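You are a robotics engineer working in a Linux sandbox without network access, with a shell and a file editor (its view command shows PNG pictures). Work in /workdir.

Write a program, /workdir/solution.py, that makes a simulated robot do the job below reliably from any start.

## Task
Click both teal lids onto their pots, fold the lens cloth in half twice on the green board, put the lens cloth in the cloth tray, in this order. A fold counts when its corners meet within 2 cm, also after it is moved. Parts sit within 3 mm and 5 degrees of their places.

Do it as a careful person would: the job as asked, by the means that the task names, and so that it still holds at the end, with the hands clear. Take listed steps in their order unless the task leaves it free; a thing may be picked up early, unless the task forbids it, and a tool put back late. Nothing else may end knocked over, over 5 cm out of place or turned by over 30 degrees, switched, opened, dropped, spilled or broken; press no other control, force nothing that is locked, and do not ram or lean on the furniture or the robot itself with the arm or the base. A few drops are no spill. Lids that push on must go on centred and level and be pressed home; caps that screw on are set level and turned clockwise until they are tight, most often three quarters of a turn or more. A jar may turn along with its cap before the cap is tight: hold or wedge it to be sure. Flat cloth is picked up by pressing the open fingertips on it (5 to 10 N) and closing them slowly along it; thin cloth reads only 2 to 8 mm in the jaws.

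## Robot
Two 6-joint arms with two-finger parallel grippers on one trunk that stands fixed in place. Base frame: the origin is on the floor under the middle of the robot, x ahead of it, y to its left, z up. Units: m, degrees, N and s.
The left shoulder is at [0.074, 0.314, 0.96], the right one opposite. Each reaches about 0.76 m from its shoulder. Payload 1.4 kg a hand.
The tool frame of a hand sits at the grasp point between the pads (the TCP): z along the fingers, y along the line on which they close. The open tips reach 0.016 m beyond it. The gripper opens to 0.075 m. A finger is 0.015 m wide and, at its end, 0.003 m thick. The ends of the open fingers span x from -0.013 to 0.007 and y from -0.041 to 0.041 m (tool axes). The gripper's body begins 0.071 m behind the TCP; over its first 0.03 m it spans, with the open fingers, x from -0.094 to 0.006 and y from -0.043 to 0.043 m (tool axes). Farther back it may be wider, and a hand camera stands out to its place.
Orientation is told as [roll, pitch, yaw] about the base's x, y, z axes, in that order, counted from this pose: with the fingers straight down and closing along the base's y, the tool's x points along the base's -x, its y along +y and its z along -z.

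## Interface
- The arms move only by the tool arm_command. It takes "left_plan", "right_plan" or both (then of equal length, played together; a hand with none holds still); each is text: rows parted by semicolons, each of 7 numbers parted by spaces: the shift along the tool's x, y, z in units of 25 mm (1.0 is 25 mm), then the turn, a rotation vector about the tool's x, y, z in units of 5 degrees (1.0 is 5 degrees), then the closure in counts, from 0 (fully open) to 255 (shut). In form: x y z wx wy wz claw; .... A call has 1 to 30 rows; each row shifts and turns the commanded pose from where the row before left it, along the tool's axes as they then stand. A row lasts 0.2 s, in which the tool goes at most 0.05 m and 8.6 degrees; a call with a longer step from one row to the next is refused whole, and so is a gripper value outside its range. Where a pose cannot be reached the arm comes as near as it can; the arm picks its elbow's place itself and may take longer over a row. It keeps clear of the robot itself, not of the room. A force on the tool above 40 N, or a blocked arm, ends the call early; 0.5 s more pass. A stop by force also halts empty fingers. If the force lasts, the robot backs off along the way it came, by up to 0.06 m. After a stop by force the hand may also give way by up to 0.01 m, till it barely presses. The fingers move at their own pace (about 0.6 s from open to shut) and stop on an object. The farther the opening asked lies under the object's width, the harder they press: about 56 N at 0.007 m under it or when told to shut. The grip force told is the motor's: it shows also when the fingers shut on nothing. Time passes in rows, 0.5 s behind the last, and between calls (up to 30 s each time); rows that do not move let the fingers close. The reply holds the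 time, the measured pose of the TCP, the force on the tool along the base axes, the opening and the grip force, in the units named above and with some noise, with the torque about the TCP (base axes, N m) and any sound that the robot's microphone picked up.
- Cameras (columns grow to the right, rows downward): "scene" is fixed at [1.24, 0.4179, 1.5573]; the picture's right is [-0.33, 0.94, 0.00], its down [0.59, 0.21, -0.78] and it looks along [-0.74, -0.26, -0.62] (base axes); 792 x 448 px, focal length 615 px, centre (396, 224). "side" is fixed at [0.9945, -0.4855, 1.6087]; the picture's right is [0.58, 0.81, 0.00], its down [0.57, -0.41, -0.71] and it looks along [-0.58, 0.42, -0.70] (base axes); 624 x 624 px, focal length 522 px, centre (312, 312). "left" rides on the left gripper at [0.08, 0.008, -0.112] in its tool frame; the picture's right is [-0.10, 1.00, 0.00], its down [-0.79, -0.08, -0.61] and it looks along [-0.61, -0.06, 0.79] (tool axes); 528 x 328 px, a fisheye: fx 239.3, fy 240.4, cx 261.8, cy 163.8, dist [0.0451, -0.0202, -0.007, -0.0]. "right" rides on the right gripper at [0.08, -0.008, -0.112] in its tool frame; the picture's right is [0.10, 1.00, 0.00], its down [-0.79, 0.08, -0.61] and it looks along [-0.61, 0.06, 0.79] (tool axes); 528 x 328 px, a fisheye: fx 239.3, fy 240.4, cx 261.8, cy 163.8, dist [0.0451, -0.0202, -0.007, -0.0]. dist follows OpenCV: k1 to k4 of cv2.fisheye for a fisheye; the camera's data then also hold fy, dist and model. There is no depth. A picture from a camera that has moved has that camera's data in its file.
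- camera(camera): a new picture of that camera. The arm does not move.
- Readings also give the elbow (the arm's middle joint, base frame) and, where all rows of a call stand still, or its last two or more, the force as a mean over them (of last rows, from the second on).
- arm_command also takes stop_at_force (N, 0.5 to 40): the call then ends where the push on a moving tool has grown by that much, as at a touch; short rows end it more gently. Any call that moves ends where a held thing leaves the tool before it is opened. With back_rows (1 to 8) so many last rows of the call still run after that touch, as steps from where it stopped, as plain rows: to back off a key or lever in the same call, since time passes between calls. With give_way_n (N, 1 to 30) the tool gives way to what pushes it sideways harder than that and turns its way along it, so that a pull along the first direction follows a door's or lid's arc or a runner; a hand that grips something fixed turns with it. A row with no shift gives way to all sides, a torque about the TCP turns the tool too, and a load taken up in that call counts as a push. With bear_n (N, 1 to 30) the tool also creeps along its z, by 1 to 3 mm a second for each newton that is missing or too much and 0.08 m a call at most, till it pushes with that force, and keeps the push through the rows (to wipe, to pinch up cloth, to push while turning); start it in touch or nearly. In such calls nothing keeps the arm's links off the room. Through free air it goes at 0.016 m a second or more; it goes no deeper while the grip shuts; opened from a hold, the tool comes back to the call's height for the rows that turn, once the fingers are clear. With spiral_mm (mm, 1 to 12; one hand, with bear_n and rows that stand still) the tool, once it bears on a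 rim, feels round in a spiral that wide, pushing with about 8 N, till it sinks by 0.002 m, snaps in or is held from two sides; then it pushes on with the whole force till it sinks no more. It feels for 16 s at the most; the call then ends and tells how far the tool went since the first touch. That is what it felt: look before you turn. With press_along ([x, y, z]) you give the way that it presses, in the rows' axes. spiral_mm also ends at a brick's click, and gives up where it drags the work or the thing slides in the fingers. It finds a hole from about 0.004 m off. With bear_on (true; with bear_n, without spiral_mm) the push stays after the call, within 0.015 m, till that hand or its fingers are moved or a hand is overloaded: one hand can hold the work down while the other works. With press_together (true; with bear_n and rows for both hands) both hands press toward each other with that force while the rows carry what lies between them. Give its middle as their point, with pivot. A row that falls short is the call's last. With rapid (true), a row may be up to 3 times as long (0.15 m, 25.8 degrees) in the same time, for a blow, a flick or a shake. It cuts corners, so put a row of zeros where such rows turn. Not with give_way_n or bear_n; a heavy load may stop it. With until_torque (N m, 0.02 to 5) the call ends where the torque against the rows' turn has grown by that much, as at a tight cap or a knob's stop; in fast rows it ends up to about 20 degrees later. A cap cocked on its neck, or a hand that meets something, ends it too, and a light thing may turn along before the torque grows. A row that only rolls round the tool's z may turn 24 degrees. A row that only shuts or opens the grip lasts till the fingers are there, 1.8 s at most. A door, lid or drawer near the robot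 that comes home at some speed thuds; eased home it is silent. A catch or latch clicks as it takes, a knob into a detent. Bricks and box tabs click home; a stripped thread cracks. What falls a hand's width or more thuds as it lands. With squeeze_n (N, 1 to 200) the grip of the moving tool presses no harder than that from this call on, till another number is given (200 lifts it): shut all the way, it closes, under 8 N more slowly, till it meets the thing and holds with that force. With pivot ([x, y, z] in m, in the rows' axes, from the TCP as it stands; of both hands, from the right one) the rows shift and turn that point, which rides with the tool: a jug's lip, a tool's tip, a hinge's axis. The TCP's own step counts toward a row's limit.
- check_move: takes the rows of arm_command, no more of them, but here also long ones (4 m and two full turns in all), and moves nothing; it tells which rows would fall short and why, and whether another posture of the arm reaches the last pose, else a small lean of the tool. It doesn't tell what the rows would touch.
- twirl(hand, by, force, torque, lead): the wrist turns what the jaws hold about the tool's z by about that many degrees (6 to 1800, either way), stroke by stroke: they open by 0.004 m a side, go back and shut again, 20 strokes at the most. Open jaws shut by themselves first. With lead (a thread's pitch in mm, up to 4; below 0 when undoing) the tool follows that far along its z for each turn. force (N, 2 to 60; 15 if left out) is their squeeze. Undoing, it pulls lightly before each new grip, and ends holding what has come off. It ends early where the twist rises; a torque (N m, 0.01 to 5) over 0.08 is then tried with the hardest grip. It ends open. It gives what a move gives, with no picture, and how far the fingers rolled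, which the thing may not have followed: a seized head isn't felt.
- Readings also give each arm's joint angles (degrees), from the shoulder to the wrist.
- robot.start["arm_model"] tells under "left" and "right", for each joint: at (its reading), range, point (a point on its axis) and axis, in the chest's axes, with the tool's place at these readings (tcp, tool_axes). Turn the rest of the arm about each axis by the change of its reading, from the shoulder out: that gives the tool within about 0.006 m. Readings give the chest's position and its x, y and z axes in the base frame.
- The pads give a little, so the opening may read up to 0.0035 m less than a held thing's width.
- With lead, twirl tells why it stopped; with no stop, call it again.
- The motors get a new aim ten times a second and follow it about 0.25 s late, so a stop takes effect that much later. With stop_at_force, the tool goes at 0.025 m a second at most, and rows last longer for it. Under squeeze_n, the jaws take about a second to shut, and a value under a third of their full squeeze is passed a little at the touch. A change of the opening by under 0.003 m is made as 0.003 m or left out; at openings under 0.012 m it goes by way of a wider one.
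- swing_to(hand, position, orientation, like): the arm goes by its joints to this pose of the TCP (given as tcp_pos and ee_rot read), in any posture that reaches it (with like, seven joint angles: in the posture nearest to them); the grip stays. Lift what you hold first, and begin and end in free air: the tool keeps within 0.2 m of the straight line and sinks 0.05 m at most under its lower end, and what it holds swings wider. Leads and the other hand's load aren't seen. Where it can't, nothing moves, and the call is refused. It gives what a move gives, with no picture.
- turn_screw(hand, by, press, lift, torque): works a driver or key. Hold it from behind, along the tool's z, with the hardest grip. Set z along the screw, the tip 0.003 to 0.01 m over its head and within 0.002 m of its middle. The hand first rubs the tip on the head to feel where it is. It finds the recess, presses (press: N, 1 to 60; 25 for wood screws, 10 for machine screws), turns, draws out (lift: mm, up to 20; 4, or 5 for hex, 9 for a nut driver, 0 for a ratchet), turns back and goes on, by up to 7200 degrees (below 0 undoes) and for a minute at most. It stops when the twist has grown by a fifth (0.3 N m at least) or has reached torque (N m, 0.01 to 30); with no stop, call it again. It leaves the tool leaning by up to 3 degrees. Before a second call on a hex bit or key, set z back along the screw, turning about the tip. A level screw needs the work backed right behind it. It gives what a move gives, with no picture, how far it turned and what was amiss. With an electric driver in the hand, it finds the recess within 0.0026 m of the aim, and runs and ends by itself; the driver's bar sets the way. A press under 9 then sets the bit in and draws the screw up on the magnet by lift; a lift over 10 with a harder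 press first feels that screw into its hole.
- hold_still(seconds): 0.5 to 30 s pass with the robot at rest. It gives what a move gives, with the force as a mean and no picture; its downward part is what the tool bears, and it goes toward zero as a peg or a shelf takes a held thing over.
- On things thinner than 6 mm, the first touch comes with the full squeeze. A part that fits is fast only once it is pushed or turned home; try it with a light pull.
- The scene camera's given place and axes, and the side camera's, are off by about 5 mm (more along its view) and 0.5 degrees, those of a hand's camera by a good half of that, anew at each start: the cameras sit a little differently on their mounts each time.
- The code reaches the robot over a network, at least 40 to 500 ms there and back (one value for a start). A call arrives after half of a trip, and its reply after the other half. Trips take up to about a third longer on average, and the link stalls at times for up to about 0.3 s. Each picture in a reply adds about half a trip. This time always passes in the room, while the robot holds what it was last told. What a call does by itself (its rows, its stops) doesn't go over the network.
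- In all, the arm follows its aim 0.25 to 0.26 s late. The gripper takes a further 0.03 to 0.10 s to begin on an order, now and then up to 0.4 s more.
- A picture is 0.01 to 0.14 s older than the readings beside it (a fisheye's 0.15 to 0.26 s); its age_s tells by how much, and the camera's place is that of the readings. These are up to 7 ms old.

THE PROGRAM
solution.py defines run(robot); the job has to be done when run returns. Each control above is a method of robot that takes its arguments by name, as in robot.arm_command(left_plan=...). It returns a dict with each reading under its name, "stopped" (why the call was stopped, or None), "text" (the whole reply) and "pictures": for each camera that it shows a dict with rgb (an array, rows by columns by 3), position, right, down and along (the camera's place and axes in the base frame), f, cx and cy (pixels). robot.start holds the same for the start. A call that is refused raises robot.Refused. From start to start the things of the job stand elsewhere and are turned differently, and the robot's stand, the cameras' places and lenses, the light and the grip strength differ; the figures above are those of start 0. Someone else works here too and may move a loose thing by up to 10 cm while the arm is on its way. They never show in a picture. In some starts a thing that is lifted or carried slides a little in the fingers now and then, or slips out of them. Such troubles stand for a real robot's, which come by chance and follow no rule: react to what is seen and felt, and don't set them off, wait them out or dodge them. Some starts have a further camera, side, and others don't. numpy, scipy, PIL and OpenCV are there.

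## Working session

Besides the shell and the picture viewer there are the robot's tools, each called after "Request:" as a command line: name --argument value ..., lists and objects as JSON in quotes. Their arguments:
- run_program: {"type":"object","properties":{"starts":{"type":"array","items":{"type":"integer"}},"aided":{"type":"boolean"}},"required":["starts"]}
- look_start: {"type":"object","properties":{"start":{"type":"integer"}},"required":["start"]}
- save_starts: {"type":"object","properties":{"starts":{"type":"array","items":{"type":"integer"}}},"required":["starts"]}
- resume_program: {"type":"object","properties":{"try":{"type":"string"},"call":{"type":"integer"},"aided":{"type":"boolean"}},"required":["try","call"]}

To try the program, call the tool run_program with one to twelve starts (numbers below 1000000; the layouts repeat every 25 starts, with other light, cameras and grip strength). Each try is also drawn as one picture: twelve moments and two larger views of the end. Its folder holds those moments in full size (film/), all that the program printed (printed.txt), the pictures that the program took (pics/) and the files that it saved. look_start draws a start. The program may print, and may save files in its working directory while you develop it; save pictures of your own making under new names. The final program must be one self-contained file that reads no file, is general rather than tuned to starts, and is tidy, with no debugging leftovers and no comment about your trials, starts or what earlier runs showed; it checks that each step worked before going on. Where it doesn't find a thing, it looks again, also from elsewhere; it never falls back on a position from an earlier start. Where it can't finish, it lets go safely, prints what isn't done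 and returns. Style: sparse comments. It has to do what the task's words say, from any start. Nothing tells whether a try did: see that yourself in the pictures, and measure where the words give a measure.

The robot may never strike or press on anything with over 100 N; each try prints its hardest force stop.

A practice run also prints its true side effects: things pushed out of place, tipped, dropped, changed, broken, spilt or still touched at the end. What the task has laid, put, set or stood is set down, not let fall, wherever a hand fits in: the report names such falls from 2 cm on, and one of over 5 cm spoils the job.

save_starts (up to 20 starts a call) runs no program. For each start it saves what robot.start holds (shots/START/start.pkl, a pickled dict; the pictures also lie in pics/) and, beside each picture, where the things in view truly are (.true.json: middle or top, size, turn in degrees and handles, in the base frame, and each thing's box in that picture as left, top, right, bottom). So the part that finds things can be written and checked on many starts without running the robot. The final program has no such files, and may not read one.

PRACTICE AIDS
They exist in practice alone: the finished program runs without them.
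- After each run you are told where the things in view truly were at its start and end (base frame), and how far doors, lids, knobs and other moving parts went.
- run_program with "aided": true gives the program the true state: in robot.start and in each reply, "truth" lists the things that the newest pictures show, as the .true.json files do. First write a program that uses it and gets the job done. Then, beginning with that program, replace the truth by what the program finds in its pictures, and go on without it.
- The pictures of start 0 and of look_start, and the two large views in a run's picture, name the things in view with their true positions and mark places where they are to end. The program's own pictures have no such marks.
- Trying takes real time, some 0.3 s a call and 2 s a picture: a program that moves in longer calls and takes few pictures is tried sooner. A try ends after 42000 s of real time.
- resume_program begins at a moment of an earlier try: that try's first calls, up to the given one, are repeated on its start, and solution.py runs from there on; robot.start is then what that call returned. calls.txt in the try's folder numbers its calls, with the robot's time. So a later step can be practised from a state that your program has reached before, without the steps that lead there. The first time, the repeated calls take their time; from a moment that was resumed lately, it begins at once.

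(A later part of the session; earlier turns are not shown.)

```bash
cd /workdir/dev; wc -l src/*.py; cat src/f_cloth.py
```

```text
   329 src/a_geo.py
   292 src/b_robot.py
    81 src/base0.py
   378 src/c_lids.py
   346 src/c_old3.py
   364 src/c_old4.py
    28 src/cam0.py
    95 src/d_old2.py
   121 src/d_old4.py
   126 src/d_see.py
   109 src/dbg.py
    60 src/dbg_old2.py
    10 src/e_a.py
     7 src/e_b.py
    10 src/e_c.py
    17 src/e_cal.py
     9 src/e_cal2.py
    15 src/e_d.py
     5 src/e_d2.py
     5 src/e_l.py
    19 src/e_l2.py
     3 src/e_p.py
   104 src/e_p0.py
   171 src/e_q.py
   220 src/e_q_old.py
     7 src/e_s.py
     8 src/e_t.py
   547 src/f_cloth.py
   604 src/f_new_rot.py
   181 src/f_old.py
   481 src/f_old10.py
   514 src/f_old11.py
   515 src/f_old12.py
   577 src/f_old13.py
   230 src/f_old2.py
   401 src/f_old3.py
   451 src/f_old4.py
   441 src/f_old5.py
   446 src/f_old6.py
   473 src/f_old7.py
   442 src/f_old8.py
   447 src/f_old9.py
   125 src/g_j.py
    19 src/g_k.py
    27 src/g_m.py
   388 src/g_s.py
    17 src/g_t1.py
    44 src/g_u.py
    21 src/g_var.py
    33 src/h_run.py
    47 src/x_util.py
 10410 total


# ---------------------------------------------------------------- handling the cloth

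RIGHT_PLACES = [(0.45, -0.35), (0.5, -0.1), (0.42, -0.55), (0.62, -0.35)]


def leaning(hand, p, yaw, tilt=0.0, roll=0.0):
    """Pose with the fingertips at p and about these angles, leaning outward no more than reach asks."""
    out = heading(hand, p)
    R = rot_z(np.clip(wrap(yaw - out), -100, 100)) @ rot_x(-roll) @ aim(0, tilt)
    poses = [with_tip_at(p, rot_z(out) @ rot_y(-lean) @ R) for lean in np.r_[0:100:2.5, 0:-40:-2.5]]
    return max(poses, key=lambda pose: min(leeway(hand, *pose), 4))


def touching(p, R):
    """Pose in which the lowest edge of the fingers' ends lies at p."""
    return p - R @ (TIP + vec(np.clip(-R[2, 0] * 0.07, -0.01, 0.01), 0, 0)), R


def rolled(p, yaw, roll, tilt):
    """Pose of the left hand with the fingers leaning right of that yaw by roll, or by more if reach asks."""
    poses = [with_tip_at(p, rot_z(yaw) @ rot_x(-lean) @ aim(0, tilt)) for lean in np.arange(roll, 61, 2.5)]
    return max(poses, key=lambda pose: min(leeway("left", *pose), 3))


def least_tilt(hand, xy, yaw, least=0.0, sense=1):
    for tilt in sense * np.arange(least, 41, 2.5):
        if all(leeway(hand, *touching(at(xy, z), aim(yaw, tilt))) > 1 for z in (TABLE_Z, BOARD_Z + 0.03)):
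            return tilt
    return np.inf


class Handling:
    """Pinches, carries and lays the cloth. A hand's pull is the bearing along which the cloth leaves it."""

    ROLL, TILT = 40, 36

    def __init__(self, arms, board, pots=()):
        self.arms, self.board, self.pots = arms, board, pots
        self.attempt, self.chance = 0, np.random.default_rng(0)
        self.held = {}  # For each hand that holds, its yaw less its pull.
        self.slants = {}  # For a hand that has to keep out of the other's way, its tilt and roll.
        self.shape = self.view = None

    def see(self, hand=None, near=None, level=None):
        """The outline in the scene camera's picture, and in one that a free hand takes from above."""
        arms = self.arms
        maps = [cloth_map(arms.look("scene"), self.board, level)]
        if hand:
            arms.reach({hand: overhead(arms, hand, at(Shape(maps).middle if near is None else near, BOARD_Z), 0.35)})
            self.view = arms.look(hand)
            maps.append(cloth_map(self.view, self.board, level))
        self.shape = Shape(maps)
        return self.shape

    def locate(self):
        for hand, places in (("right", RIGHT_PLACES), ("left", LEFT_PLACES)):
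            for view in views(self.arms, hand, places):
                with suppress(Trouble):
                    return Shape([cloth_map(view, self.board)]).middle
            self.arms.park(hand)
        raise Trouble("the cloth could not be found")

    def see_again(self, hand):
        return Shape([cloth_map(self.arms.look(hand), self.board)], self.shape)

    def spot(self, x, y, height):
        return at(self.board.place((x, y)), BOARD_Z + height)

    def holds(self, hand):
        return self.arms.width(hand) > 0.0005

    def check(self, stopped=None):
        if stopped or not all(self.holds(hand) for hand in self.held):
            raise Trouble(stopped or "the cloth is not in the fingers")

    def toe(self, hand):
        p, R = self.arms.pose(hand)
        return p + R @ (TIP + vec(0.01, 0, 0))

    def shut(self, hands, force):
        """Press the open fingertips on the cloth and close them slowly."""
        arms = self.arms
        for rows in (5, 1, 1):
            arms.press({hand: -force * UP for hand in hands}, pace=2)
            if not arms.grip({hand: 0.0 for hand in hands}, rows, squeeze_n=200):
                break
            arms.opening.update({hand: arms.width(hand) for hand in hands})
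        arms.relax(*hands)

    def footing(self, shape, xy, yaw, width, margin):
        """The nearest place where both open fingertips come down on cloth and on one level."""
        steps = np.mgrid[-8:9, -8:9].reshape(2, -1).T * 0.004
        for step in steps[np.argsort(norm(steps))]:
            toes = xy + step + np.outer((-1, 1), toward(yaw + 90)) * (width / 2 - 0.003)
            beyond = self.board.beyond(toes)
            if shape.depth(toes).min() > margin and (beyond.max() < -0.005 or beyond.min() > 0.008):
                return xy + step
        raise Trouble("the cloth is not where it was")

    def level_grip(self, hand, xy, ridges, turn=0.0):
        """Place, yaw and tilt for level jaws that pinch up a ridge along one of these bearings and can then turn."""
        out = heading(hand, xy)
        yaws = np.add.outer(ridges, np.arange(-180, 180, 7.5))
        costs = (2 * np.abs(wrap(yaws - np.c_[ridges], 180)) + np.maximum(np.abs(wrap(yaws + turn - out)) - 90, 0)
                 + np.abs(wrap(yaws - out)) / 20 + 5 * np.c_[:len(ridges)])
        grips = ((xy, wrap(yaw), least_tilt(hand, xy, yaw)) for yaw in yaws.ravel()[np.argsort(costs.ravel())])
        for grip in islice((grip for grip in grips if grip[2] < 45), 12):
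            if self.arms.fits({hand: [touching(at(xy, BOARD_Z), aim(*grip[1:]))]}):
                return grip
        return None

    def hover(self, grips, width):
        self.check(self.arms.reach({hand: (*leaning(hand, at(xy, BOARD_Z + 0.08), yaw, tilt), width)
                                    for hand, (xy, yaw, tilt) in grips.items()}))

    def above(self, grips, rise):
        return {hand: touching(at(xy, self.board.height(xy) + rise), aim(yaw, tilt))
                for hand, (xy, yaw, tilt) in grips.items()}

    def rise_to(self, grips, rise, **options):
        return self.arms.move({hand: [pose] for hand, pose in self.above(grips, rise).items()}, **options)

    def alight(self, grips):
        self.check(self.rise_to(grips, 0.018, step=0.03, rest=1))
        self.arms.settle(self.above(grips, 0.015), 0.0015, 2)
        self.rise_to(grips, 0.003, step=0.008)

    def nip(self, grips, force):
        """Come down on the cloth, pinch up a ridge and lift it a little."""
        self.alight(grips)
        before = {h: mm(self.arms.pose(h)[0] - self.above(grips, 0)[h][0]) for h in grips}  # DEBUG
        self.shut(grips, force)
        offs = {h: mm(self.arms.pose(h)[0] - self.above(grips, 0)[h][0]) for h in grips}  # DEBUG
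        self.rise_to(grips, 0.025, step=0.012, rest=1)
        for h in grips: log(self, 'pinch', h[0], 'yaw', round(grips[h][1]), 'tilt', grips[h][2], 'off', before[h], offs[h], 'w', self.arms.width(h))  # DEBUG

    def sighted(self, hand, grip, mark, width, margin=0.002, trust=1.0):
        """The grip, put right by where the hovering hand sees the corner that it goes by."""
        shape, (xy, yaw, tilt) = self.see_again(hand), grip
        shift = min((tip.place - mark for tip in shape.tips()), key=norm, default=np.ones(2))
        if width > 0.04: log(self, 'shift', hand[0], mm(shift))  # DEBUG
        return self.footing(shape, xy + trust * shift * (norm(shift) < 0.03), yaw, width, margin), yaw, tilt

    def pinch(self, hand, grip, mark, pull, width=0.04):
        """A light press takes the top layer alone; each further try presses harder, and a little farther in."""
        if not grip:
            raise Trouble("the cloth is out of reach")
        xy, yaw, tilt = grip
        for force, margin, nudge, thickest in ((3.5, 0.002, 0, 0.005), (6, 0.005, 0.005, 0.005),
                                               (8.5, 0.009, -0.005, 0.02), (10.5, 0.013, 0, 0.02)):
            self.hover({hand: grip}, width)
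            self.nip({hand: self.sighted(hand, (xy + nudge * toward(yaw + 90), yaw, tilt), mark, width, margin)}, force)
            # A thick bunch holds worse than a plain ridge.
            if 0.0009 < self.arms.width(hand) < thickest:
                self.held[hand] = yaw - pull
                return
            self.arms.grip({hand: width}, 2)
        raise Trouble("the cloth would not be pinched up")

    def take_ridge(self, grips, pulls, width):
        """Pinch up one ridge, which runs from hand to hand."""
        for force in (7, 9, 11):
            free = {hand: grip for hand, grip in grips.items() if hand not in self.held}
            self.nip(free, force)
            self.held.update({hand: grips[hand][1] - pulls[hand] for hand in free if self.holds(hand)})
            if len(self.held) == 2:
                self.slants = {hand: (grip[2], 0) for hand, grip in grips.items()}
                return
            self.arms.grip({hand: width for hand in free if hand not in self.held}, 2)
        raise Trouble("the cloth would not be pinched up")

    def pull(self, hand):
        return bearing(self.arms.aimed(hand)[1][:, 1]) - 90 - self.held[hand]

    def pose(self, hand, p, pull):
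        return leaning(hand, p, pull + self.held[hand], *self.slants.get(hand, ()))

    def let_go(self, *hands, back=(0, 0), width=0.03):
        """Open, draw the fingers back and up out of the cloth, and park."""
        arms = self.arms
        arms.grip({hand: width for hand in hands}, 3)
        arms.move({hand: [(*self.pose(hand, arms.tip(hand) + at(back, rise), self.pull(hand)), opening)
                          for rise, opening in ((0.015, width), (0.04, 0.045), (0.08, 0.045))]
                   for hand in hands}, step=0.025)
        for hand in hands:
            del self.held[hand]
            self.slants.pop(hand, None)
        arms.park(*hands)

    def drape(self, hand, turn=0.0):
        """Hang the cloth from one hand and draw it out to the right over the board."""
        arms, depth, length = self.arms, -0.06, 0.43
        first = np.clip(0.14 - 0.5 * self.board.centre[1], 0.14, 0.23)
        last = first - length - 0.05 if hand == "right" else -0.12
        here, yaw = arms.tip(hand), self.pull(hand) + self.held[hand]
        start = self.spot(depth, first, length + 0.06)
        arms.go(hand, *(leaning(hand, at(here + (start - here) * t, max(z, here[2])), yaw)
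                        for t, z in ((0, 0.88), (0.15, 1.05), (0.4, start[2]))), step=0.03)
        yaw = np.clip(wrap(self.board.yaw + 90 + self.held[hand] + turn), -45, 70 if hand == "right" else 20)
        arms.swing({hand: leaning(hand, start, yaw)}, rest=3)
        path = [self.spot(depth, first + y * (last - first), 0.02 + z * length)
                for y, z in ((0, 1), (0.15, 0.88), (0.4, 0.7), (0.6, 0.48), (0.8, 0.25), (1, 0))]
        return arms.go(hand, *(leaning(hand, p, yaw) for p in path), step=0.03, rest=1)

    def set_down(self):
        """Lay whatever is still held on the board, and clear the hands."""
        arms = self.arms
        self.held = {hand: self.held.get(hand, 0.0) for hand in HANDS if arms.opening[hand] == 0 and self.holds(hand)}
        for hand in HANDS:
            if hand not in self.held:
                p, R = arms.aimed(hand)
                arms.go(hand, (p, R, 0.03), (at(p, max(p[2], 0.87)), R, 0.06))
                self.slants.pop(hand, None)
                arms.park(hand)
        for hand in self.held:
            tip = arms.tip(hand)
            if len(self.held) == 1 and (tip[2] > BOARD_Z + 0.05 or self.board.local(tip)[1] > BOARD_HALF[1] + 0.01):
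                self.drape(hand)
        if self.held:
            arms.move({hand: [self.pose(hand, at(arms.tip(hand), BOARD_Z + 0.015), self.pull(hand))]
                       for hand in self.held}, step=0.02)
            self.let_go(*self.held)

    def poses(self, path, span):
        """path holds the places midway between the hands, and the bearings from the right one to the left."""
        return {hand: [self.pose(hand, p + sense * at(toward(line), 0) * span / 2, line + 90 + 90 * sense) for p, line in path]
                for hand, sense in zip(HANDS, (1, -1))}

    def carry_both(self, path, span, rest=0):
        self.check(self.arms.move(self.poses(path, span), step=0.03, rest=rest))

    def lift(self, length, span, depth, aside):
        middle, way, yaw = self.middle(), bearing(self.arms.tip("left") - self.arms.tip("right")), self.board.yaw + 90
        self.carry_both([(middle + 0.25 * length * UP, way), (middle + 0.75 * length * UP, way + 0.3 * wrap(yaw - way)),
                         (self.spot(depth, aside, length + 0.04), yaw)], span)

    def stretch(self):
        """Draw the hands apart till the taut cloth holds them back; that opens folds that its weight does not."""
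        arms, first, asked = self.arms, self.span(), 0.0
        apart = at(toward(self.board.yaw + 90), 0) / 2
        spans = [mm(first)]  # DEBUG
        while first + asked - self.span() < 0.02 and self.span() < 0.385:
            self.check(arms.shift({"left": 0.016 * apart, "right": -0.016 * apart}))
            asked += 0.016
            spans.append(mm(self.span()))  # DEBUG
        back = first + asked - self.span() - 0.004
        log(self, 'stretch', spans)  # DEBUG
        span = self.span()
        self.check(arms.shift({"left": -back * apart, "right": back * apart}))
        return span

    def lay(self, length, end, span, aside):
        """Trail the hanging cloth over the board toward the robot, till the hands are at that depth."""
        far, yaw = min(end + 1.3 * (length + 0.03), 0.17), self.board.yaw + 90
        self.carry_both([(self.spot(far, aside, length + 0.03), yaw)], span, rest=3)
        note(self, 'hung', 'span', mm(span), mm(self.span()))  # DEBUG
        self.carry_both([(self.spot(far + (end - far) * part, aside, height), yaw)
                         for part, height in np.linspace((0.08, length), (1, 0.01), 5)], span, rest=1)

    def middle(self):
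        return (self.arms.tip("left") + self.arms.tip("right")) / 2

    def span(self):
        return norm(self.arms.tip("left") - self.arms.tip("right"))

    def take_faces(self, x, width):
        """Bring one finger under what juts over the board's left edge, and close the other on top of it."""
        arms, hand = self.arms, "left"

        def pose(out, z, opening=width):
< truncated lines 326-344 >
...017, 0), step=0.005, rest=3)
        arms.grip({hand: 0.0}, squeeze_n=200)
        log(self, 'faces z', mm(z), off, 'w', arms.width(hand)); arms.look(hand)  # DEBUG
        if not self.holds(hand):
            raise Trouble("the fingers did not get under the cloth")
        self.held[hand] = 0.0


class Cloth(Handling):
    """Spreads the cloth, folds it twice and lays it in the tray; what goes wrong is begun anew."""

    NEAREST_X, OVERHANG, INSET = 0.335, 0.012, 0.05
    free_corner = None  # The way, on the board, in which a corner is known to lie on top.

    def run(self, tries=20):
        for self.attempt in range(tries):
            near = self.locate()
            try:
                self.halve(self.spread(near))
                self.quarter()
                again('board')  # DEBUG
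                self.put_away()
                again('tray')  # DEBUG
                return
            except Trouble as trouble:
                note(self, 'SLIP', trouble)  # DEBUG
                print(f"Beginning the cloth anew: {trouble}.")
                self.set_down()
                if self.arms.robot.t > LIMIT: return  # DEBUG
        raise Trouble("the cloth would not fold neatly")

    # ------------------------------------------------------------ spreading

    def corner_grip(self, hand, tip):
        """A ridge along one of its edges leaves a corner smooth."""
        sense, pull = 1 if hand == "left" else -1, self.pull_at(hand, tip)
        return self.level_grip(hand, tip.place + 0.033 * tip.inward, bearing(tip.inward) + vec(45, -45) * sense,
                               self.board.yaw - 90 * sense - pull)

    def pull_at(self, hand, tip):
        return bearing(self.arms.tip(OTHER[hand])[:2] - tip.place if self.held else tip.inward)

    def pinch_corner(self, hand, tip, grip=None):
        pull, other = self.pull_at(hand, tip), OTHER[hand]
        self.pinch(hand, grip or self.corner_grip(hand, tip), tip.place, pull)
        if other in self.held:
            self.held[other] += self.pull(other) - (pull + 180)

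    def trail(self):
        """Draw the cloth out from the right hand, and take the corner that trails with the left."""
        arms = self.arms
        for turn, least in ((0, 62), (-45, 40), (-90, 40)):
            self.check(self.drape("right", turn))
            tip = self.see("left", self.board.place((-0.06, 0.04))).farthest(self.board.yaw + 90)
            note(self, 'trail', tipinfo(self, tip, 'right'))  # DEBUG
            place = tip.place + 0.033 * tip.inward
            if tip.angle > least and norm(place - arms.tip("right")[:2]) > 0.22 and self.board.local(place)[0] > -0.145:
                grip = self.corner_grip("left", tip)
                if grip:
                    return self.pinch_corner("left", tip, grip)
            arms.park("left")
        raise Trouble("no corner came out")

    def next_corner(self):
        """Take a corner that hung low, and so lies far, with the right hand, while the left keeps its hold."""
        way = toward(self.board.yaw - 25)
        for tip in sorted(self.shape.tips(), key=lambda tip: abs(tip.angle - 90) / 1000 - tip.place @ way):
            gap = tip.place + 0.033 * tip.inward - self.arms.tip("left")[:2]
            if norm(gap) > 0.19 and gap[1] < -0.02 and self.board.local(tip.place)[0] > -0.12:
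                grip = self.corner_grip("right", tip)
                if grip:
                    note(self, 'triangle', tipinfo(self, tip, 'left'))  # DEBUG
                    return self.pinch_corner("right", tip, grip)
        raise Trouble("no further corner is in reach")

    def first_tip(self, hand, near):
        """The corner known to lie free, else a square one near the robot; a new try may begin elsewhere."""
        def cost(tip):
            place = tip.place + 0.033 * tip.inward
            return (norm(tip.place) + max(abs(tip.angle - 90) - 15, 0) / 100 + self.chance.uniform(0, 0.2) * bool(self.attempt)
                    + 10 * max(-0.16 - self.board.local(place)[0], 0) * bool(self.attempt)
                    + 10 * max(norm(place - BASE[hand][:2]) - 0.58, 0) + sum(norm(place - pot) < 0.08 for pot in self.pots))

        shape, way, self.free_corner = self.see(hand, near), self.free_corner, None
        return shape.farthest(self.board.yaw + way) if way else min(shape.tips() + [shape.farthest(180)], key=cost)

    def sides(self):
        """For each hand the far corner, a place just within the side's middle and the way in, if the cloth lies open."""
        shape, sides = self.shape, {}
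        note(self, 'flat', 'area', round(shape.area / SIDE ** 2, 2), *[tipinfo(self, shape.farthest(self.board.yaw + k)) for k in (45, -45)])  # DEBUG
        for hand, sense in zip(HANDS, (1, -1)):
            tip = shape.farthest(self.board.yaw + sense * 45)
            side, end = (fit_line(shape.along(tip.index, sense * np.linspace(*run, 30))) for run in ((0.03, 0.16), (-0.03, -0.09)))
            corner = meeting(side, end)
            if shape.area > 0.6 * SIDE ** 2: log(self, 'corner', mm(norm(corner - tip.place)), round(side[1] @ end[1], 2))  # DEBUG
            if shape.area < 0.64 * SIDE ** 2 or norm(corner - tip.place) > 0.024 or abs(side[1] @ end[1]) > 0.3:
                return None
            inward = bearing(side[1]) + sense * 90
            sides[hand] = tip.place, corner + side[1] * SIDE / 2 + 0.023 * toward(inward), inward
        far, middle = (norm(sides["left"][k] - sides["right"][k]) for k in (0, 1))
        log(self, 'across', mm((far, middle + 0.046)))  # DEBUG
        return sides if abs(far - SIDE) < 0.024 and middle > 0.2 else None

    def spread(self, near):
        """Each hanging brings out a further corner, till the hands hold two that are neighbours."""
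        if self.board.local(near)[1] > 0.15:
            self.arms.park("right")
            self.pinch_corner("left", self.first_tip("left", near))
            self.check(self.drape("left"))
            self.let_go("left")
            near, self.free_corner = self.locate(), -90
        self.arms.park("left")
        tip = self.first_tip("right", near)
        note(self, 'first', tipinfo(self, tip))  # DEBUG
        self.pinch_corner("right", tip)
        self.trail()
        aside = np.clip(-0.09 - self.board.centre[1], -0.07, -0.01)
        for hop in range(4):
            self.lift(0.28, self.span(), 0, aside)
            span = self.stretch()
            diagonal = span > 0.33
            self.lay(*((0.21, -0.16, span, aside) if diagonal else (0.29, -0.175, span, 0)))
            self.let_go("right")
            self.see("right", self.board.place((0.02, -0.07)))
            self.arms.park("right")
            sides = self.sides()
            if sides:
                self.let_go("left")
                return sides
            if hop == 3 or hop and not diagonal:
                self.free_corner = -45
                raise Trouble("the cloth did not spread flat")
            self.next_corner()

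    # ------------------------------------------------------------ folding

    def lane(self):
        """The depth at which the middle of the folded cloth passes in front of the pots' holder."""
        a, b = self.board.local(np.array(self.pots))
        return min((a + b)[0] / 2 - np.abs(unit(a - b)) @ (0.07, 0.03) - SIDE / 4 - 0.008, -0.075)

    def halve(self, sides):
        """Hang the open cloth from the middles of its sides and lay it down doubled."""
        arms, board, width = self.arms, self.board, 0.043
        grips = {hand: self.level_grip(hand, place, [inward], wrap(board.yaw + 90 - inward, 180))
                 for hand, (_, place, inward) in sides.items()}
        self.free_corner = -45
        if not all(grips.values()):
            raise Trouble("the cloth's sides are out of reach")
        self.hover(grips, width)
        grips = {hand: self.sighted(hand, grips[hand], sides[hand][0], width, trust=0.4) for hand in HANDS}
        log(self, 'sides', sideinfo(self, grips))  # DEBUG
        self.take_ridge(grips, {hand: sides[hand][2] for hand in HANDS}, width)
        depth = max(self.NEAREST_X - board.centre[0], self.lane() - SIDE / 4 + 0.015, -0.175)
        span, aside = self.span() + 0.006, BOARD_HALF[1] + self.OVERHANG - SIDE / 2
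        # Laid a second time, the lower layer is rid of the curl that the spreading left in it.
        for count in range(4):
            self.lift(0.14, span, depth + 0.11, aside)
            span = span if count else self.stretch() + 0.002
            self.lay(0.14, depth, span, aside)
            box = Box(self.see(level=PILE_Z).rim, board.yaw)
            excess = board.local(box.centre)[1] + SIDE / 2 - BOARD_HALF[1] - self.OVERHANG
            note(self, 'layed', 'excess', mm(excess), boxinfo(self, box), stripinfo(self, box, box), reachinfo(self))  # DEBUG
            if count and abs(excess) < 0.004:
                break
            aside -= np.clip(excess, -0.015, 0.015)
        self.let_go(*HANDS, back=-0.04 * toward(board.yaw), width=0.018)

    def jutting(self, box):
        """Depth of the middle of a box's left end, and how far that juts over the board's edge."""
        x, y = self.board.local(box.place((0, box.half[1])))
        return x, y - BOARD_HALF[1]

    def quarter(self):
        """Take the doubled cloth's left end, draw it out till its middle juts over the edge, and turn it back."""
        arms, hand, board = self.arms, "left", self.board
        box = Box(self.see(hand, level=PILE_Z).rim, board.yaw)
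        x, jut = self.jutting(box)
        note(self, 'half', boxinfo(self, box), 'jut', mm(jut), stripinfo(self, box, box)); closeups(self, box, HANDS)  # DEBUG
        if np.abs(2 * box.half - (SIDE / 2, SIDE)).max() > 0.018 or box.ragged > 0.012:
            raise Trouble("the first fold is uneven")
        self.take_faces(x + box.half[0] - self.INSET, 0.045)
        half, (aside, reach) = box.half[1], box.local(arms.tip(hand))
        outward, lane = at(toward(board.yaw + 90), 0), min(self.lane(), x) + aside
        tip = self.spot(lane, BOARD_HALF[1] + 0.09, 0.018)
        self.check(arms.go(hand, rolled(self.spot(lane, BOARD_HALF[1] + 0.005, 0.02), board.yaw, self.ROLL, self.TILT), step=0.012))
        for part in (0.9, 1, 1):
            self.check(arms.go(hand, rolled(tip, board.yaw, self.ROLL, self.TILT), step=0.02, rest=1))
            arms.settle({hand: rolled(tip, board.yaw, self.ROLL, self.TILT)}, 0.002, 1)
            rim = self.see("right" if part == 1 else None, board.place((lane - aside, 0.1)), PILE_Z).rim
            box = Box(rim[board.local(rim)[:, 1] < BOARD_HALF[1] - 0.04], board.yaw)
            end = box.place((0, -box.half[1]))
            draw = BOARD_HALF[1] + self.OVERHANG + 0.002 - SIDE / 2 - board.local(end)[1]
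            note(self, 'drawn', mm(board.local(end)), round(box.yaw - board.yaw), mm(2 * box.half[0]), mm(box.ragged), 'tip', mm(board.local(arms.tip(hand))))  # DEBUG
            if draw < 0.003 and part == 1:
                break
            tip = tip + part * max(draw, 0) * outward
        arms.park("right")
        fold = Board(end + half * toward(box.yaw + 90), box.yaw)
        log(self, 'reaches', mm((aside, reach)), mm(fold.local(arms.tip(hand))), 'half', mm(half))  # DEBUG
        self.flip(fold, *fold.local(arms.tip(hand)) - (0, 0.005))

    def flip(self, fold, aside, reach):
        arms, hand = self.arms, "left"
        path = [rolled(at(fold.place((aside, -y * reach)), BOARD_Z + z * reach), fold.yaw, roll, self.TILT) for y, z, roll in (
            (-0.84, 0.27, 20), (-0.55, 0.45, -3), (-0.22, 0.7, -12), (0.08, 0.85, -15),
            (0.38, 0.8, -20), (0.63, 0.6, -22), (0.85, 0.35, -25), (1, 0.15, -25))]
        self.check(arms.go(hand, *path, step=0.02, rest=1))
        arms.settle({hand: path[-1]}, 0.002, 2)
        note(self, 'laid', 'off', mm(fold.local(arms.tip(hand)) - (aside, -reach)), 'reach', mm(reach), 'roll', round(np.degrees(np.arcsin(path[-1][1][2, 1]))) * -1, cams=('scene', hand))  # DEBUG
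        p, R = arms.aimed(hand)
        arms.follow({hand: [(p - at(toward(fold.yaw + 90), -abs(R[2, 1])) * w / 2, R, w) for w in (0.01, 0.02, 0.03)]})
        del self.held[hand]
        arms.go(hand, (arms.aimed(hand)[0] - 0.04 * R[:, 2], R), rolled(arms.tip(hand) + 0.09 * UP, fold.yaw, 10, self.TILT), step=0.015)
        box = Box(self.see(hand, fold.place((0, -SIDE / 4)), PILE_Z).rim, self.board.yaw)
        note(self, 'quarter', boxinfo(self, box), 'jut', mm(self.jutting(box)[1])); closeups(self, box)  # DEBUG
        if np.abs(2 * box.half - SIDE / 2).max() > 0.018 or box.ragged > 0.01:
            raise Trouble("the second fold is uneven")

    # ------------------------------------------------------------ putting away

    def take_packet(self):
        box = Box(self.see("left", level=PILE_Z).rim, self.board.yaw)
        self.take_faces(self.jutting(box)[0] - 0.008, 0.045)

    def drag_in(self, tray):
        """Draw the cloth flat past the pots and over the rim; hung up, it would curl and fan out."""
        arms, hand, board = self.arms, "left", self.board
        x = board.local(arms.tip(hand))[0]
        lane = min(x, self.lane() - 0.008)
        legs = [[(self.spot((x + lane) / 2, 0.19, 0.03), board.yaw + 15), (self.spot(lane, 0.23, 0.03), board.yaw + 10), (self.spot(lane, 0.3, 0.035), board.yaw)],
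                [(at(tray.place((0, -0.12)), tray.floor + 0.05), tray.yaw), (at(tray.place((0, -0.04)), tray.floor + 0.045), tray.yaw)],
                [(at(tray.place((0, 0.04)), tray.floor + 0.035), tray.yaw), (at(tray.place((0, 0.075)), tray.floor + 0.025), tray.yaw)]]
        for leg, roll in zip(legs, (40, 40, 30)):
            self.check(arms.go(hand, *(rolled(p, yaw, roll, self.TILT) for p, yaw in leg), step=0.02, rest=1))
            arms.settle({hand: rolled(*leg[-1], roll, self.TILT)}, 0.003, 2)
            note(self, 'hang')  # DEBUG
        note(self, 'laid', mm(tray.local(arms.tip(hand))), cams=[hand])  # DEBUG
        arms.grip({hand: 0.02}, 3)
        del self.held[hand]
        p, R = arms.aimed(hand)
        out = p - 0.03 * R[:, 2], R
        clear = leaning(hand, out[0] + 0.1 * UP, tray.yaw)
        arms.go(hand, out, (*between(out, clear, 0.4), 0.05), (*clear, FULL_WIDTH), step=0.012)

    def put_away(self):
        arms = self.arms
        tray = search(arms, "left", LEFT_PLACES[::-1], find_tray, "the cloth tray")
        self.take_packet()
        self.drag_in(tray)
        box = Box(self.see("left", tray.place((0, 0.01)), tray.floor + 0.006).rim, tray.yaw)
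        note(self, 'tray', boxinfo(self, box), 'in tray', mm(tray.local(box.centre)), 'out', mm(tray.beyond(self.shape.rim).max())); closeups(self, box)  # DEBUG
        arms.park("left")
        if tray.beyond(self.shape.rim).max() > 0.005:
            raise Trouble("the cloth is not wholly in the tray")
        if np.abs(2 * box.half - SIDE / 2).max() > 0.02 or box.ragged > 0.01:
            raise Trouble("the folds came undone")
```

```bash
cd /workdir/dev; sed -n 268,298p src/f_cloth.py; cat src/d_see.py src/dbg.py src/h_run.py
```

```text
    def take_faces(self, x, width):
        """Bring one finger under what juts over the board's left edge, and close the other on top of it."""
        arms, hand = self.arms, "left"

        def pose(out, z, opening=width):
            p = at(self.board.place((x, BOARD_HALF[1] + out)), TABLE_Z + z)
            R = rolled(p, self.board.yaw, self.ROLL, self.TILT)[1]
            return (*touching(p - R[:, 1] * opening / 2, R), opening)

        self.check(arms.swing({hand: pose(0.028, 0.11)}) or arms.go(hand, pose(0.028, 0.02), rest=1))
        arms.settle({hand: pose(0.028, 0.015)}, 0.001, 2)
        arms.go(hand, pose(0.028, 0.003), step=0.006)
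        arms.press({hand: -2 * UP})
        z = (arms.pose(hand)[0] - pose(0.028, 0)[0])[2] + 0.001
        arms.relax(hand)
        for z in z + vec(0.0005, 0.0025, 0.0045):
            if not arms.go(hand, pose(0.028, z), pose(0.001, z), step=0.008, rest=1, stop_at_force=12):
                break
        else:
            raise Trouble("the way under the cloth is barred")
        arms.settle({hand: pose(0, z)}, 0.001, 2, stop_at_force=12)
        off = mm(arms.pose(hand)[0] - pose(0, z)[0]); arms.look(hand); arms.look('scene')  # DEBUG
        arms.go(hand, pose(0, z + 0.013), pose(-0.005, z + 0.016, 0.6 * width), pose(-0.008, z + 0.017, 0.012),
                pose(-0.008, z + 0.017, 0), step=0.005, rest=3)
        arms.grip({hand: 0.0}, squeeze_n=200)
        log(self, 'faces z', mm(z), off, 'w', arms.width(hand)); arms.look(hand)  # DEBUG
        if not self.holds(hand):
            raise Trouble("the fingers did not get under the cloth")
        self.held[hand] = 0.0




# ---------------------------------------------------------------- seeing the cloth

SIDE, PILE_Z = 0.318, BOARD_Z + 0.003
TOP = Plan((0.2, -0.76), (0.86, 0.76), 0.002)


def cloth_map(view, board, level=None):
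    """Cells of TOP that a picture shows as cloth, and those that it shows as bare board or wood."""
    beyond = board.beyond(TOP.xy)
    image, seen = TOP.draw(view, view.smooth(0.6), level or board.height(TOP.xy) + 0.002)
    r, g, b = image.transpose(2, 0, 1)
    tint = np.dstack([r - (g + b) / 2, 0.866 * (g - b)]) / (image.max(-1) + 8)[..., None]
    hue, strength = np.degrees(np.arctan2(tint[..., 1], tint[..., 0])), norm(tint)
    glare = r > 244
    warm = seen & (hue > 20) & (hue < 66) & (strength > 0.2)

    def usual(cells, otherwise):
        return np.median(tint[cells], 0) if cells.sum() > 200 else otherwise

    def off(colour, palest, deepest):
        share = np.clip(tint @ colour / (colour @ colour), palest, deepest)
        return norm(tint - share[..., None] * colour)

    def blueness(t):
        return (1 - t[..., 0] - t[..., 1] / 1.732) / (1.01 - t[..., 0] + t[..., 1] / 1.732)

    wood = usual(warm & (beyond > 0.01) & (strength < np.quantile(strength[warm], 0.97)) & (
        np.abs(board.local(TOP.xy)[..., 0]) < 0.3), 0.38 * toward(36))
    yellow = usual(opened(warm & (hue > bearing(wood) + 4) & (strength > norm(wood) + 0.1), 2),
                   0.58 * toward(bearing(wood) + 11))
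    from_cloth, from_wood = off(yellow, 0.55, 1.4), off(wood, 0.1, 1.7)
    on_board = (hue > 20) & (hue < 72) & (strength > 0.17)
    on_wood = (from_cloth < 0.09) & np.where(glare, blueness(tint) < blueness(0.6 * yellow + 0.4 * wood), from_cloth < from_wood)
    cloth = seen & np.where(beyond < -0.005, on_board, on_wood)
    cloth &= r > 0.4 * np.quantile(r[warm], 0.8)
    green = (hue > 80) & (strength > 0.1) & (beyond < 0.005) & (g > 40)
    return cloth, seen & ~cloth & (green | (from_wood < 0.06) & (r > 60) & (strength > 0.12) & (beyond > -0.005))


class Shape:
    """The cloth's outline from above; what any picture shows as bare is left out, and what none shows is as before."""

    def __init__(self, maps, before=None):
        cloth, bare = (np.any(parts, 0) for parts in zip(*maps))
        if before is not None:
            cloth |= before.mask
        parts = blobs(opened(ndimage.binary_fill_holes(closed(opened(cloth & ~bare, 2), 2)), 2), 0.004 / TOP.cell ** 2)
        if not parts:
            raise Trouble("the cloth could not be found")
        self.mask = parts[0]
        self.area = self.mask.sum() * TOP.cell ** 2
        self.middle = TOP.xy[self.mask].mean(0)
        points = ndimage.gaussian_filter1d(TOP.place(outline(self.mask)), 1.2, axis=0, mode="wrap")[::-1]
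        run = np.r_[0, np.cumsum(norm(np.diff(points, axis=0)))]
        self.rim = np.c_[tuple(np.interp(np.arange(0, run[-1], TOP.cell), run, points[:, k]) for k in (0, 1))]

    def depth(self, xy):
        """How far within the outline these places lie."""
        contour = self.rim.astype(np.float32)
        return np.array([cv2.pointPolygonTest(contour, tuple(map(float, p)), True) for p in np.reshape(xy, (-1, 2))])

    def along(self, index, lengths):
        return self.rim[np.round(index + lengths / TOP.cell).astype(int) % len(self.rim)]

    def tips(self):
        ahead, behind = (unit(np.roll(self.rim, k, 0) - self.rim) for k in (-12, 12))
        convex = ahead[:, 0] * behind[:, 1] > ahead[:, 1] * behind[:, 0]
        sharp = np.where(convex, (ahead * behind).sum(1), -1)
        peaks = (sharp == ndimage.maximum_filter1d(sharp, 21, mode="wrap")) & (sharp > -0.7)
        return [Tip(self.rim, i) for i in np.flatnonzero(peaks)]

    def farthest(self, way):
        """The tip that lies farthest along that bearing, or the outline's end where it is blunt."""
        end = Tip(self.rim, np.argmax(self.rim @ toward(way)))
        return max(self.tips() + [end], key=lambda tip: tip.place @ toward(way) - 0.02 * (tip is end))


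def fit_line(points):
    """A point of the line through these points, and its direction from the first to the last."""
    middle = points.mean(0)
    way = np.linalg.svd(points - middle, full_matrices=False)[2][0]
    return middle, way * np.sign(way @ (points[-1] - points[0]))


def meeting(a, b):
    return a[0] + a[1] * ((b[0] - a[0]) @ across(b[1])) / (a[1] @ across(b[1]) + 1e-9)


class Tip:
    """A point of the outline, with the ways its two edges leave it and how far they run straight."""

    def __init__(self, rim, index):
        self.index = index
        sides = [rim[(index + sense * np.arange(len(rim) // 2)) % len(rim)] for sense in (1, -1)]
        lines = [fit_line(side[4:20]) for side in sides]
        self.ways = [line[1] for line in lines]
        self.angle = np.degrees(np.arccos(np.clip(self.ways[0] @ self.ways[1], -1, 1)))
        self.inward = unit(self.ways[0] + self.ways[1])
        self.place = meeting(*lines) if norm(meeting(*lines) - rim[index]) < 0.01 else rim[index]
        self.runs = [TOP.cell * next((k for k in range(8, len(side)) if np.abs(
            (side[3:k] - side[3]) @ across(unit(side[k] - side[3]))).max() > 0.003 + k * TOP.cell / 40), len(side))
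            for side in sides]


class Box(Board):
    """The rectangle that fits most of an outline, with its yaw near the given one."""

    def __init__(self, rim, yaw):
        angle = cv2.minAreaRect((rim * 1000).astype(np.float32))[2]
        super().__init__((0, 0), yaw + wrap(angle - yaw, 90))
        low, high = self.local(rim).min(0), self.local(rim).max(0)

        def misses(x):
            self.centre, self.half, self.yaw = x[:2], x[2:4], 300 * x[4]
            return self.beyond(rim)

        guess = np.r_[self.place((low + high) / 2), (high - low) / 2 - 0.003, self.yaw / 300]
        self.ragged = np.quantile(np.abs(misses(least_squares(misses, guess, loss="soft_l1", f_scale=0.001).x)), 0.9)
        self.rim = self.local(rim)

    def span(self, axis, part):
        """Size along an axis, measured that part of the way out along the other."""
        near = self.rim[np.abs(self.rim[:, 1 - axis] - part * self.half[1 - axis]) < 0.02, axis]
        return np.median(near[near > 0]) - np.median(near[near < 0]) if (near > 0).any() and (near < 0).any() else 0.0

import json as _json, pickle as _pickle, os as _os
LIMIT=520
AGAIN=[]
def again(where):
    if AGAIN and AGAIN[0]==where: AGAIN.pop(0); raise Trouble('again')
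class Spy:
    """Development only: logs calls, keeps the truth and the pictures."""
    def __init__(s,robot):
        s.r=robot; s.start=robot.start; s.Refused=robot.Refused; s.n=0; s.f=open('log.jsonl','w'); s.g=open('notes.txt','w'); s.truth={}; s.keep(robot.start); s.t=robot.start.get('time',0); s.p=open('pics.pkl','wb')
    def keep(s,r):
        new={}
        for t in r.get('truth') or []:
            if 'centre' in t: new.setdefault(t['name'],[]).append(t)
        s.truth.update(new)
    def say(s,*a): print(f'[{s.n}] t{round(s.t)}',*a,file=s.g,flush=True)
    def __getattr__(s,name):
        def f(**k):
            r=getattr(s.r,name)(**k); s.n+=1; s.keep(r); s.t=r.get('time',s.t)
            d={a:b for a,b in r.items() if a not in('pictures','text','truth')}; d['n']=s.n; d['call']=name
            d['args']={a:(b if not a.endswith('_plan') else b.count(';')+1) for a,b in k.items()}
            d['truth']=[t for n in('lens cloth','teal lid','lens pad holder','green board','cloth tray') for t in s.truth.get(n,[])]
            s.f.write(_json.dumps(d,default=lambda o:np.asarray(o).tolist())+'\n'); s.f.flush()
            return r
        return f
    def lids(s): return [(mm(l['centre']),l['tilt']) for l in s.truth.get('teal lid',[])]
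_look=Arms.look
def _keeping(arms,name):
    v=_look(arms,name); spy=arms.robot; d=dict(v.__dict__); d['rgb']=cv2.imencode('.jpg',v.rgb[...,::-1],[cv2.IMWRITE_JPEG_QUALITY,97,cv2.IMWRITE_JPEG_SAMPLING_FACTOR,cv2.IMWRITE_JPEG_SAMPLING_FACTOR_444])[1]
    _pickle.dump((spy.n,name,d),spy.p); spy.p.flush(); return v
Arms.look=_keeping
def mm(v): return np.round(np.asarray(v)*1000).astype(int).tolist()
def cloth_truth(spy): return (spy.truth.get('lens cloth') or [None])[0]
def say_hand(arms,h,t=''):
    r=arms.reply; arms.robot.say(t,h,'tip',mm(arms.tip(h)),'F',r.get(h+'_mean force',r[h+'_force']),'w',r[h+'_width'],r['stopped'] or '')
def log(cl,*a): cl.arms.robot.say('  ',*a)
def tipinfo(cl,tip,hand=None):
    c=cloth_truth(cl.arms.robot); s=f'tip{mm(cl.board.local(tip.place))} a{round(tip.angle)} runs{mm(tip.runs)}'
    if c: d=norm(true_corners(cl)[:,:2]-cl.board.local(tip.place)); s+=f' c{d.argmin()}:{mm(d.min())}'
    return s+(f' dist{mm(norm(tip.place-cl.arms.tip(hand)[:2]))}' if hand else '')
def boxinfo(cl,b): return f'box{mm(2*b.half)} at{mm(cl.board.local(b.centre))} yaw{b.yaw-cl.board.yaw:.0f} rag{mm(b.ragged)} wx{mm([b.span(0,k) for k in(.6,-.6)])} wy{mm([b.span(1,k) for k in(.6,-.6)])}'
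def true_corners(cl):
    spy=cl.arms.robot; P=np.array(cloth_truth(spy)['own_corners']); t=(spy.truth.get('green board') or [None])[0]; B=Board(t['centre'][:2],cl.board.yaw) if t else cl.board
    return np.c_[B.local(P),P[:,2]-BOARD_Z]
def note(cl,t,*more,cams=('scene',)):
    a=cl.arms; spy=a.robot
    if t in('hung','hang','laid','primed','SLIP','straddle','scoop'):
        for c in cams: a.look(c)
    c=cloth_truth(spy); x=''
    if c:
        P=true_corners(cl); k=np.argsort(P[:,1]); x=f"{mm(P[:,:2])}"
        if t in('quarter','tray','hang','laid','scoop'): Q=P[getattr(cl,'order',[0,1,2,3])]; x=f'GAP {mm(norm(P[:,None]-P[None]).max())} rel {mm((Q-Q.mean(0)))}'.replace(' ','').replace('GAP','GAP ').replace('rel',' rel')
        if t in('half','layed'): x=''
        if t=='hung': x=str(mm(P[getattr(cl,'order',[0,1,2,3])])).replace(' ','')
        x+=f" open {c['lies_open']} top {mm(c['top_z']-BOARD_Z)}"
    spy.say(t,*more,x,*[f'{h[0]}:w{a.width(h)}' for h in cl.held])
def closeups(cl,b,hands=('right',)):
    a=cl.arms
    if cl.board.beyond(b.centre)>0: return
    a.reach({h:(*leaning(h,at(b.place((b.half+(.03,-.03))*(1,k)),BOARD_Z+.045),b.yaw-100*k,25),.075) for h,k in zip(HANDS,(1,-1)) if h in hands})
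    for h in hands: a.look(h)
    log(cl,'closeup'); a.park('right')
def reachinfo(cl):
    rim=cl.board.local(cl.shape.rim); out=[]
    for h in HANDS:
        t=cl.board.local(cl.arms.tip(h)); r=rim[(np.abs(rim[:,1]-t[1])<.015)&(rim[:,0]>t[0]+.08),0]; out.append(np.median(r)-t[0] if len(r) else 0)
    return 'D'+str(mm(out)).replace(' ','')
def save_cal(arms,board,key):
    _os.makedirs('/workdir/dev/cal',exist_ok=True)
    _pickle.dump(({h:(m.errors,m.mount) for h,m in arms.models.items()},arms.fixed_poses,board.centre,board.yaw),open(f'/workdir/dev/cal/{key}.pkl','wb'))
def run_key(): return _os.path.basename(_os.getcwd()).split('start')[1].split('_')[0]
def load_cal(robot):
    sh=_pickle.load(open(f'/workdir/shots/{run_key()}/start.pkl','rb'))
    keep=robot.start; robot.start=sh; arms=Arms(robot); robot.start=keep
    if 'left_tcp_pos' not in keep: keep=robot.hold_still(seconds=0.5)
    arms.reply=keep; arms.asked={h:arms.reading(h) for h in HANDS}; arms.opening={h:(0.0 if keep[h+'_finger_force']>3 else min(FULL_WIDTH,arms.width(h))) for h in HANDS}
    m,arms.fixed_poses,c,y=_pickle.load(open(f'/workdir/dev/cal/{run_key()}.pkl','rb'))
    for h in HANDS: arms.models[h].errors,arms.models[h].mount=m[h]
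    return arms,Board(c,y)
def begin(robot):
    spy=Spy(robot)
    if _os.path.exists(f'/workdir/dev/cal/{run_key()}.pkl'):
        arms,board=load_cal(spy)
        if spy.start.get('time',1)==0: arms.park(*HANDS)
    else:
        arms=Arms(spy); board=rough_board(arms.look('scene')); arms.park(*HANDS); board,ok=calibrate(arms,board); spy.say('calibrated',ok); save_cal(arms,board,run_key())
    _pickle.dump((board.centre,board.yaw),open('board.pkl','wb'))
    return arms,board
def guarded(f):
    import traceback
    try: f()
    except Exception: open('notes.txt','a').write('[0] t0 CRASH '+' | '.join(l.strip() for l in traceback.format_exc().splitlines()[::-1] if '^' not in l and '~' not in l)[:400]+'\n')
def corners_now(cl):
    if not cloth_truth(cl.arms.robot): return ''
    cl.arms.look('scene'); return str(mm(true_corners(cl))).replace(' ','')
def stripinfo(cl,box,strip):
    c=cloth_truth(cl.arms.robot)
    if not c: return ''
    P=np.array(c['own_corners']); L=np.c_[box.local(P),P[:,2]][getattr(cl,'order',[0,1,2,3])]
    return (f'STAG {[mm(L[1]-L[0]),mm(L[2]-L[3])]}'+(f' miss{mm(strip.local(box.centre))}' if strip is not box else '')).replace(', ',',')
def reheld(cl):
    cl.held={h:0. for h in HANDS if cl.arms.opening[h]==0 and cl.holds(h)}
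    cl.arms.look('scene'); t=cl.arms.robot.truth.get('teal lid',[]); cl.pots=[vec(*l['centre'][:2]) for l in t]
def sideinfo(cl,grips):
    c=cloth_truth(cl.arms.robot)
    if not c: return ''
    P=true_corners(cl)[:,:2]; a=int(np.argmax(P@toward(45))); b=int(np.argmax(P@toward(-45))); d=1 if (b-a)%4==3 else -1
    cl.order=[(a+d*k)%4 for k in range(4)]; P=cl.board.place(P)
    return str([mm(Board(xy,yaw+90).local(P[k])) for (xy,yaw,tilt),k in zip(grips.values(),(a,b))]).replace(' ','')+f' order{cl.order}'


# ---------------------------------------------------------------- the job

def prepare(arms):
    """Find the board, and learn from its edge where the hands and the cameras truly are."""
    arms.park(*HANDS)
    board = search(arms, "right", RIGHT_PLACES[1::-1], rough_board, "the green board")
    for _ in range(3):
        board, agreed = calibrate(arms, board)
        if agreed:
            break
    return board


def run(robot):
    arms, work = Arms(robot), None
    to_do = ["clicking both lids onto their pots", "folding the cloth twice and laying it in its tray"]
    try:
        board = prepare(arms)
        work = Lids(arms, board)
        work.run()
        print(f"Done: {to_do.pop(0)}.")
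        work = Cloth(arms, board, work.pressed)
        work.run()
        print(f"Done: {to_do.pop(0)}.")
    except (Trouble, robot.Refused) as trouble:
        print(f"Stopped because {trouble}. Not done: {'; '.join(to_do)}.")
        with suppress(Trouble, robot.Refused):
            if work:
                work.set_down()
    with suppress(robot.Refused):
        arms.park(*HANDS)
```

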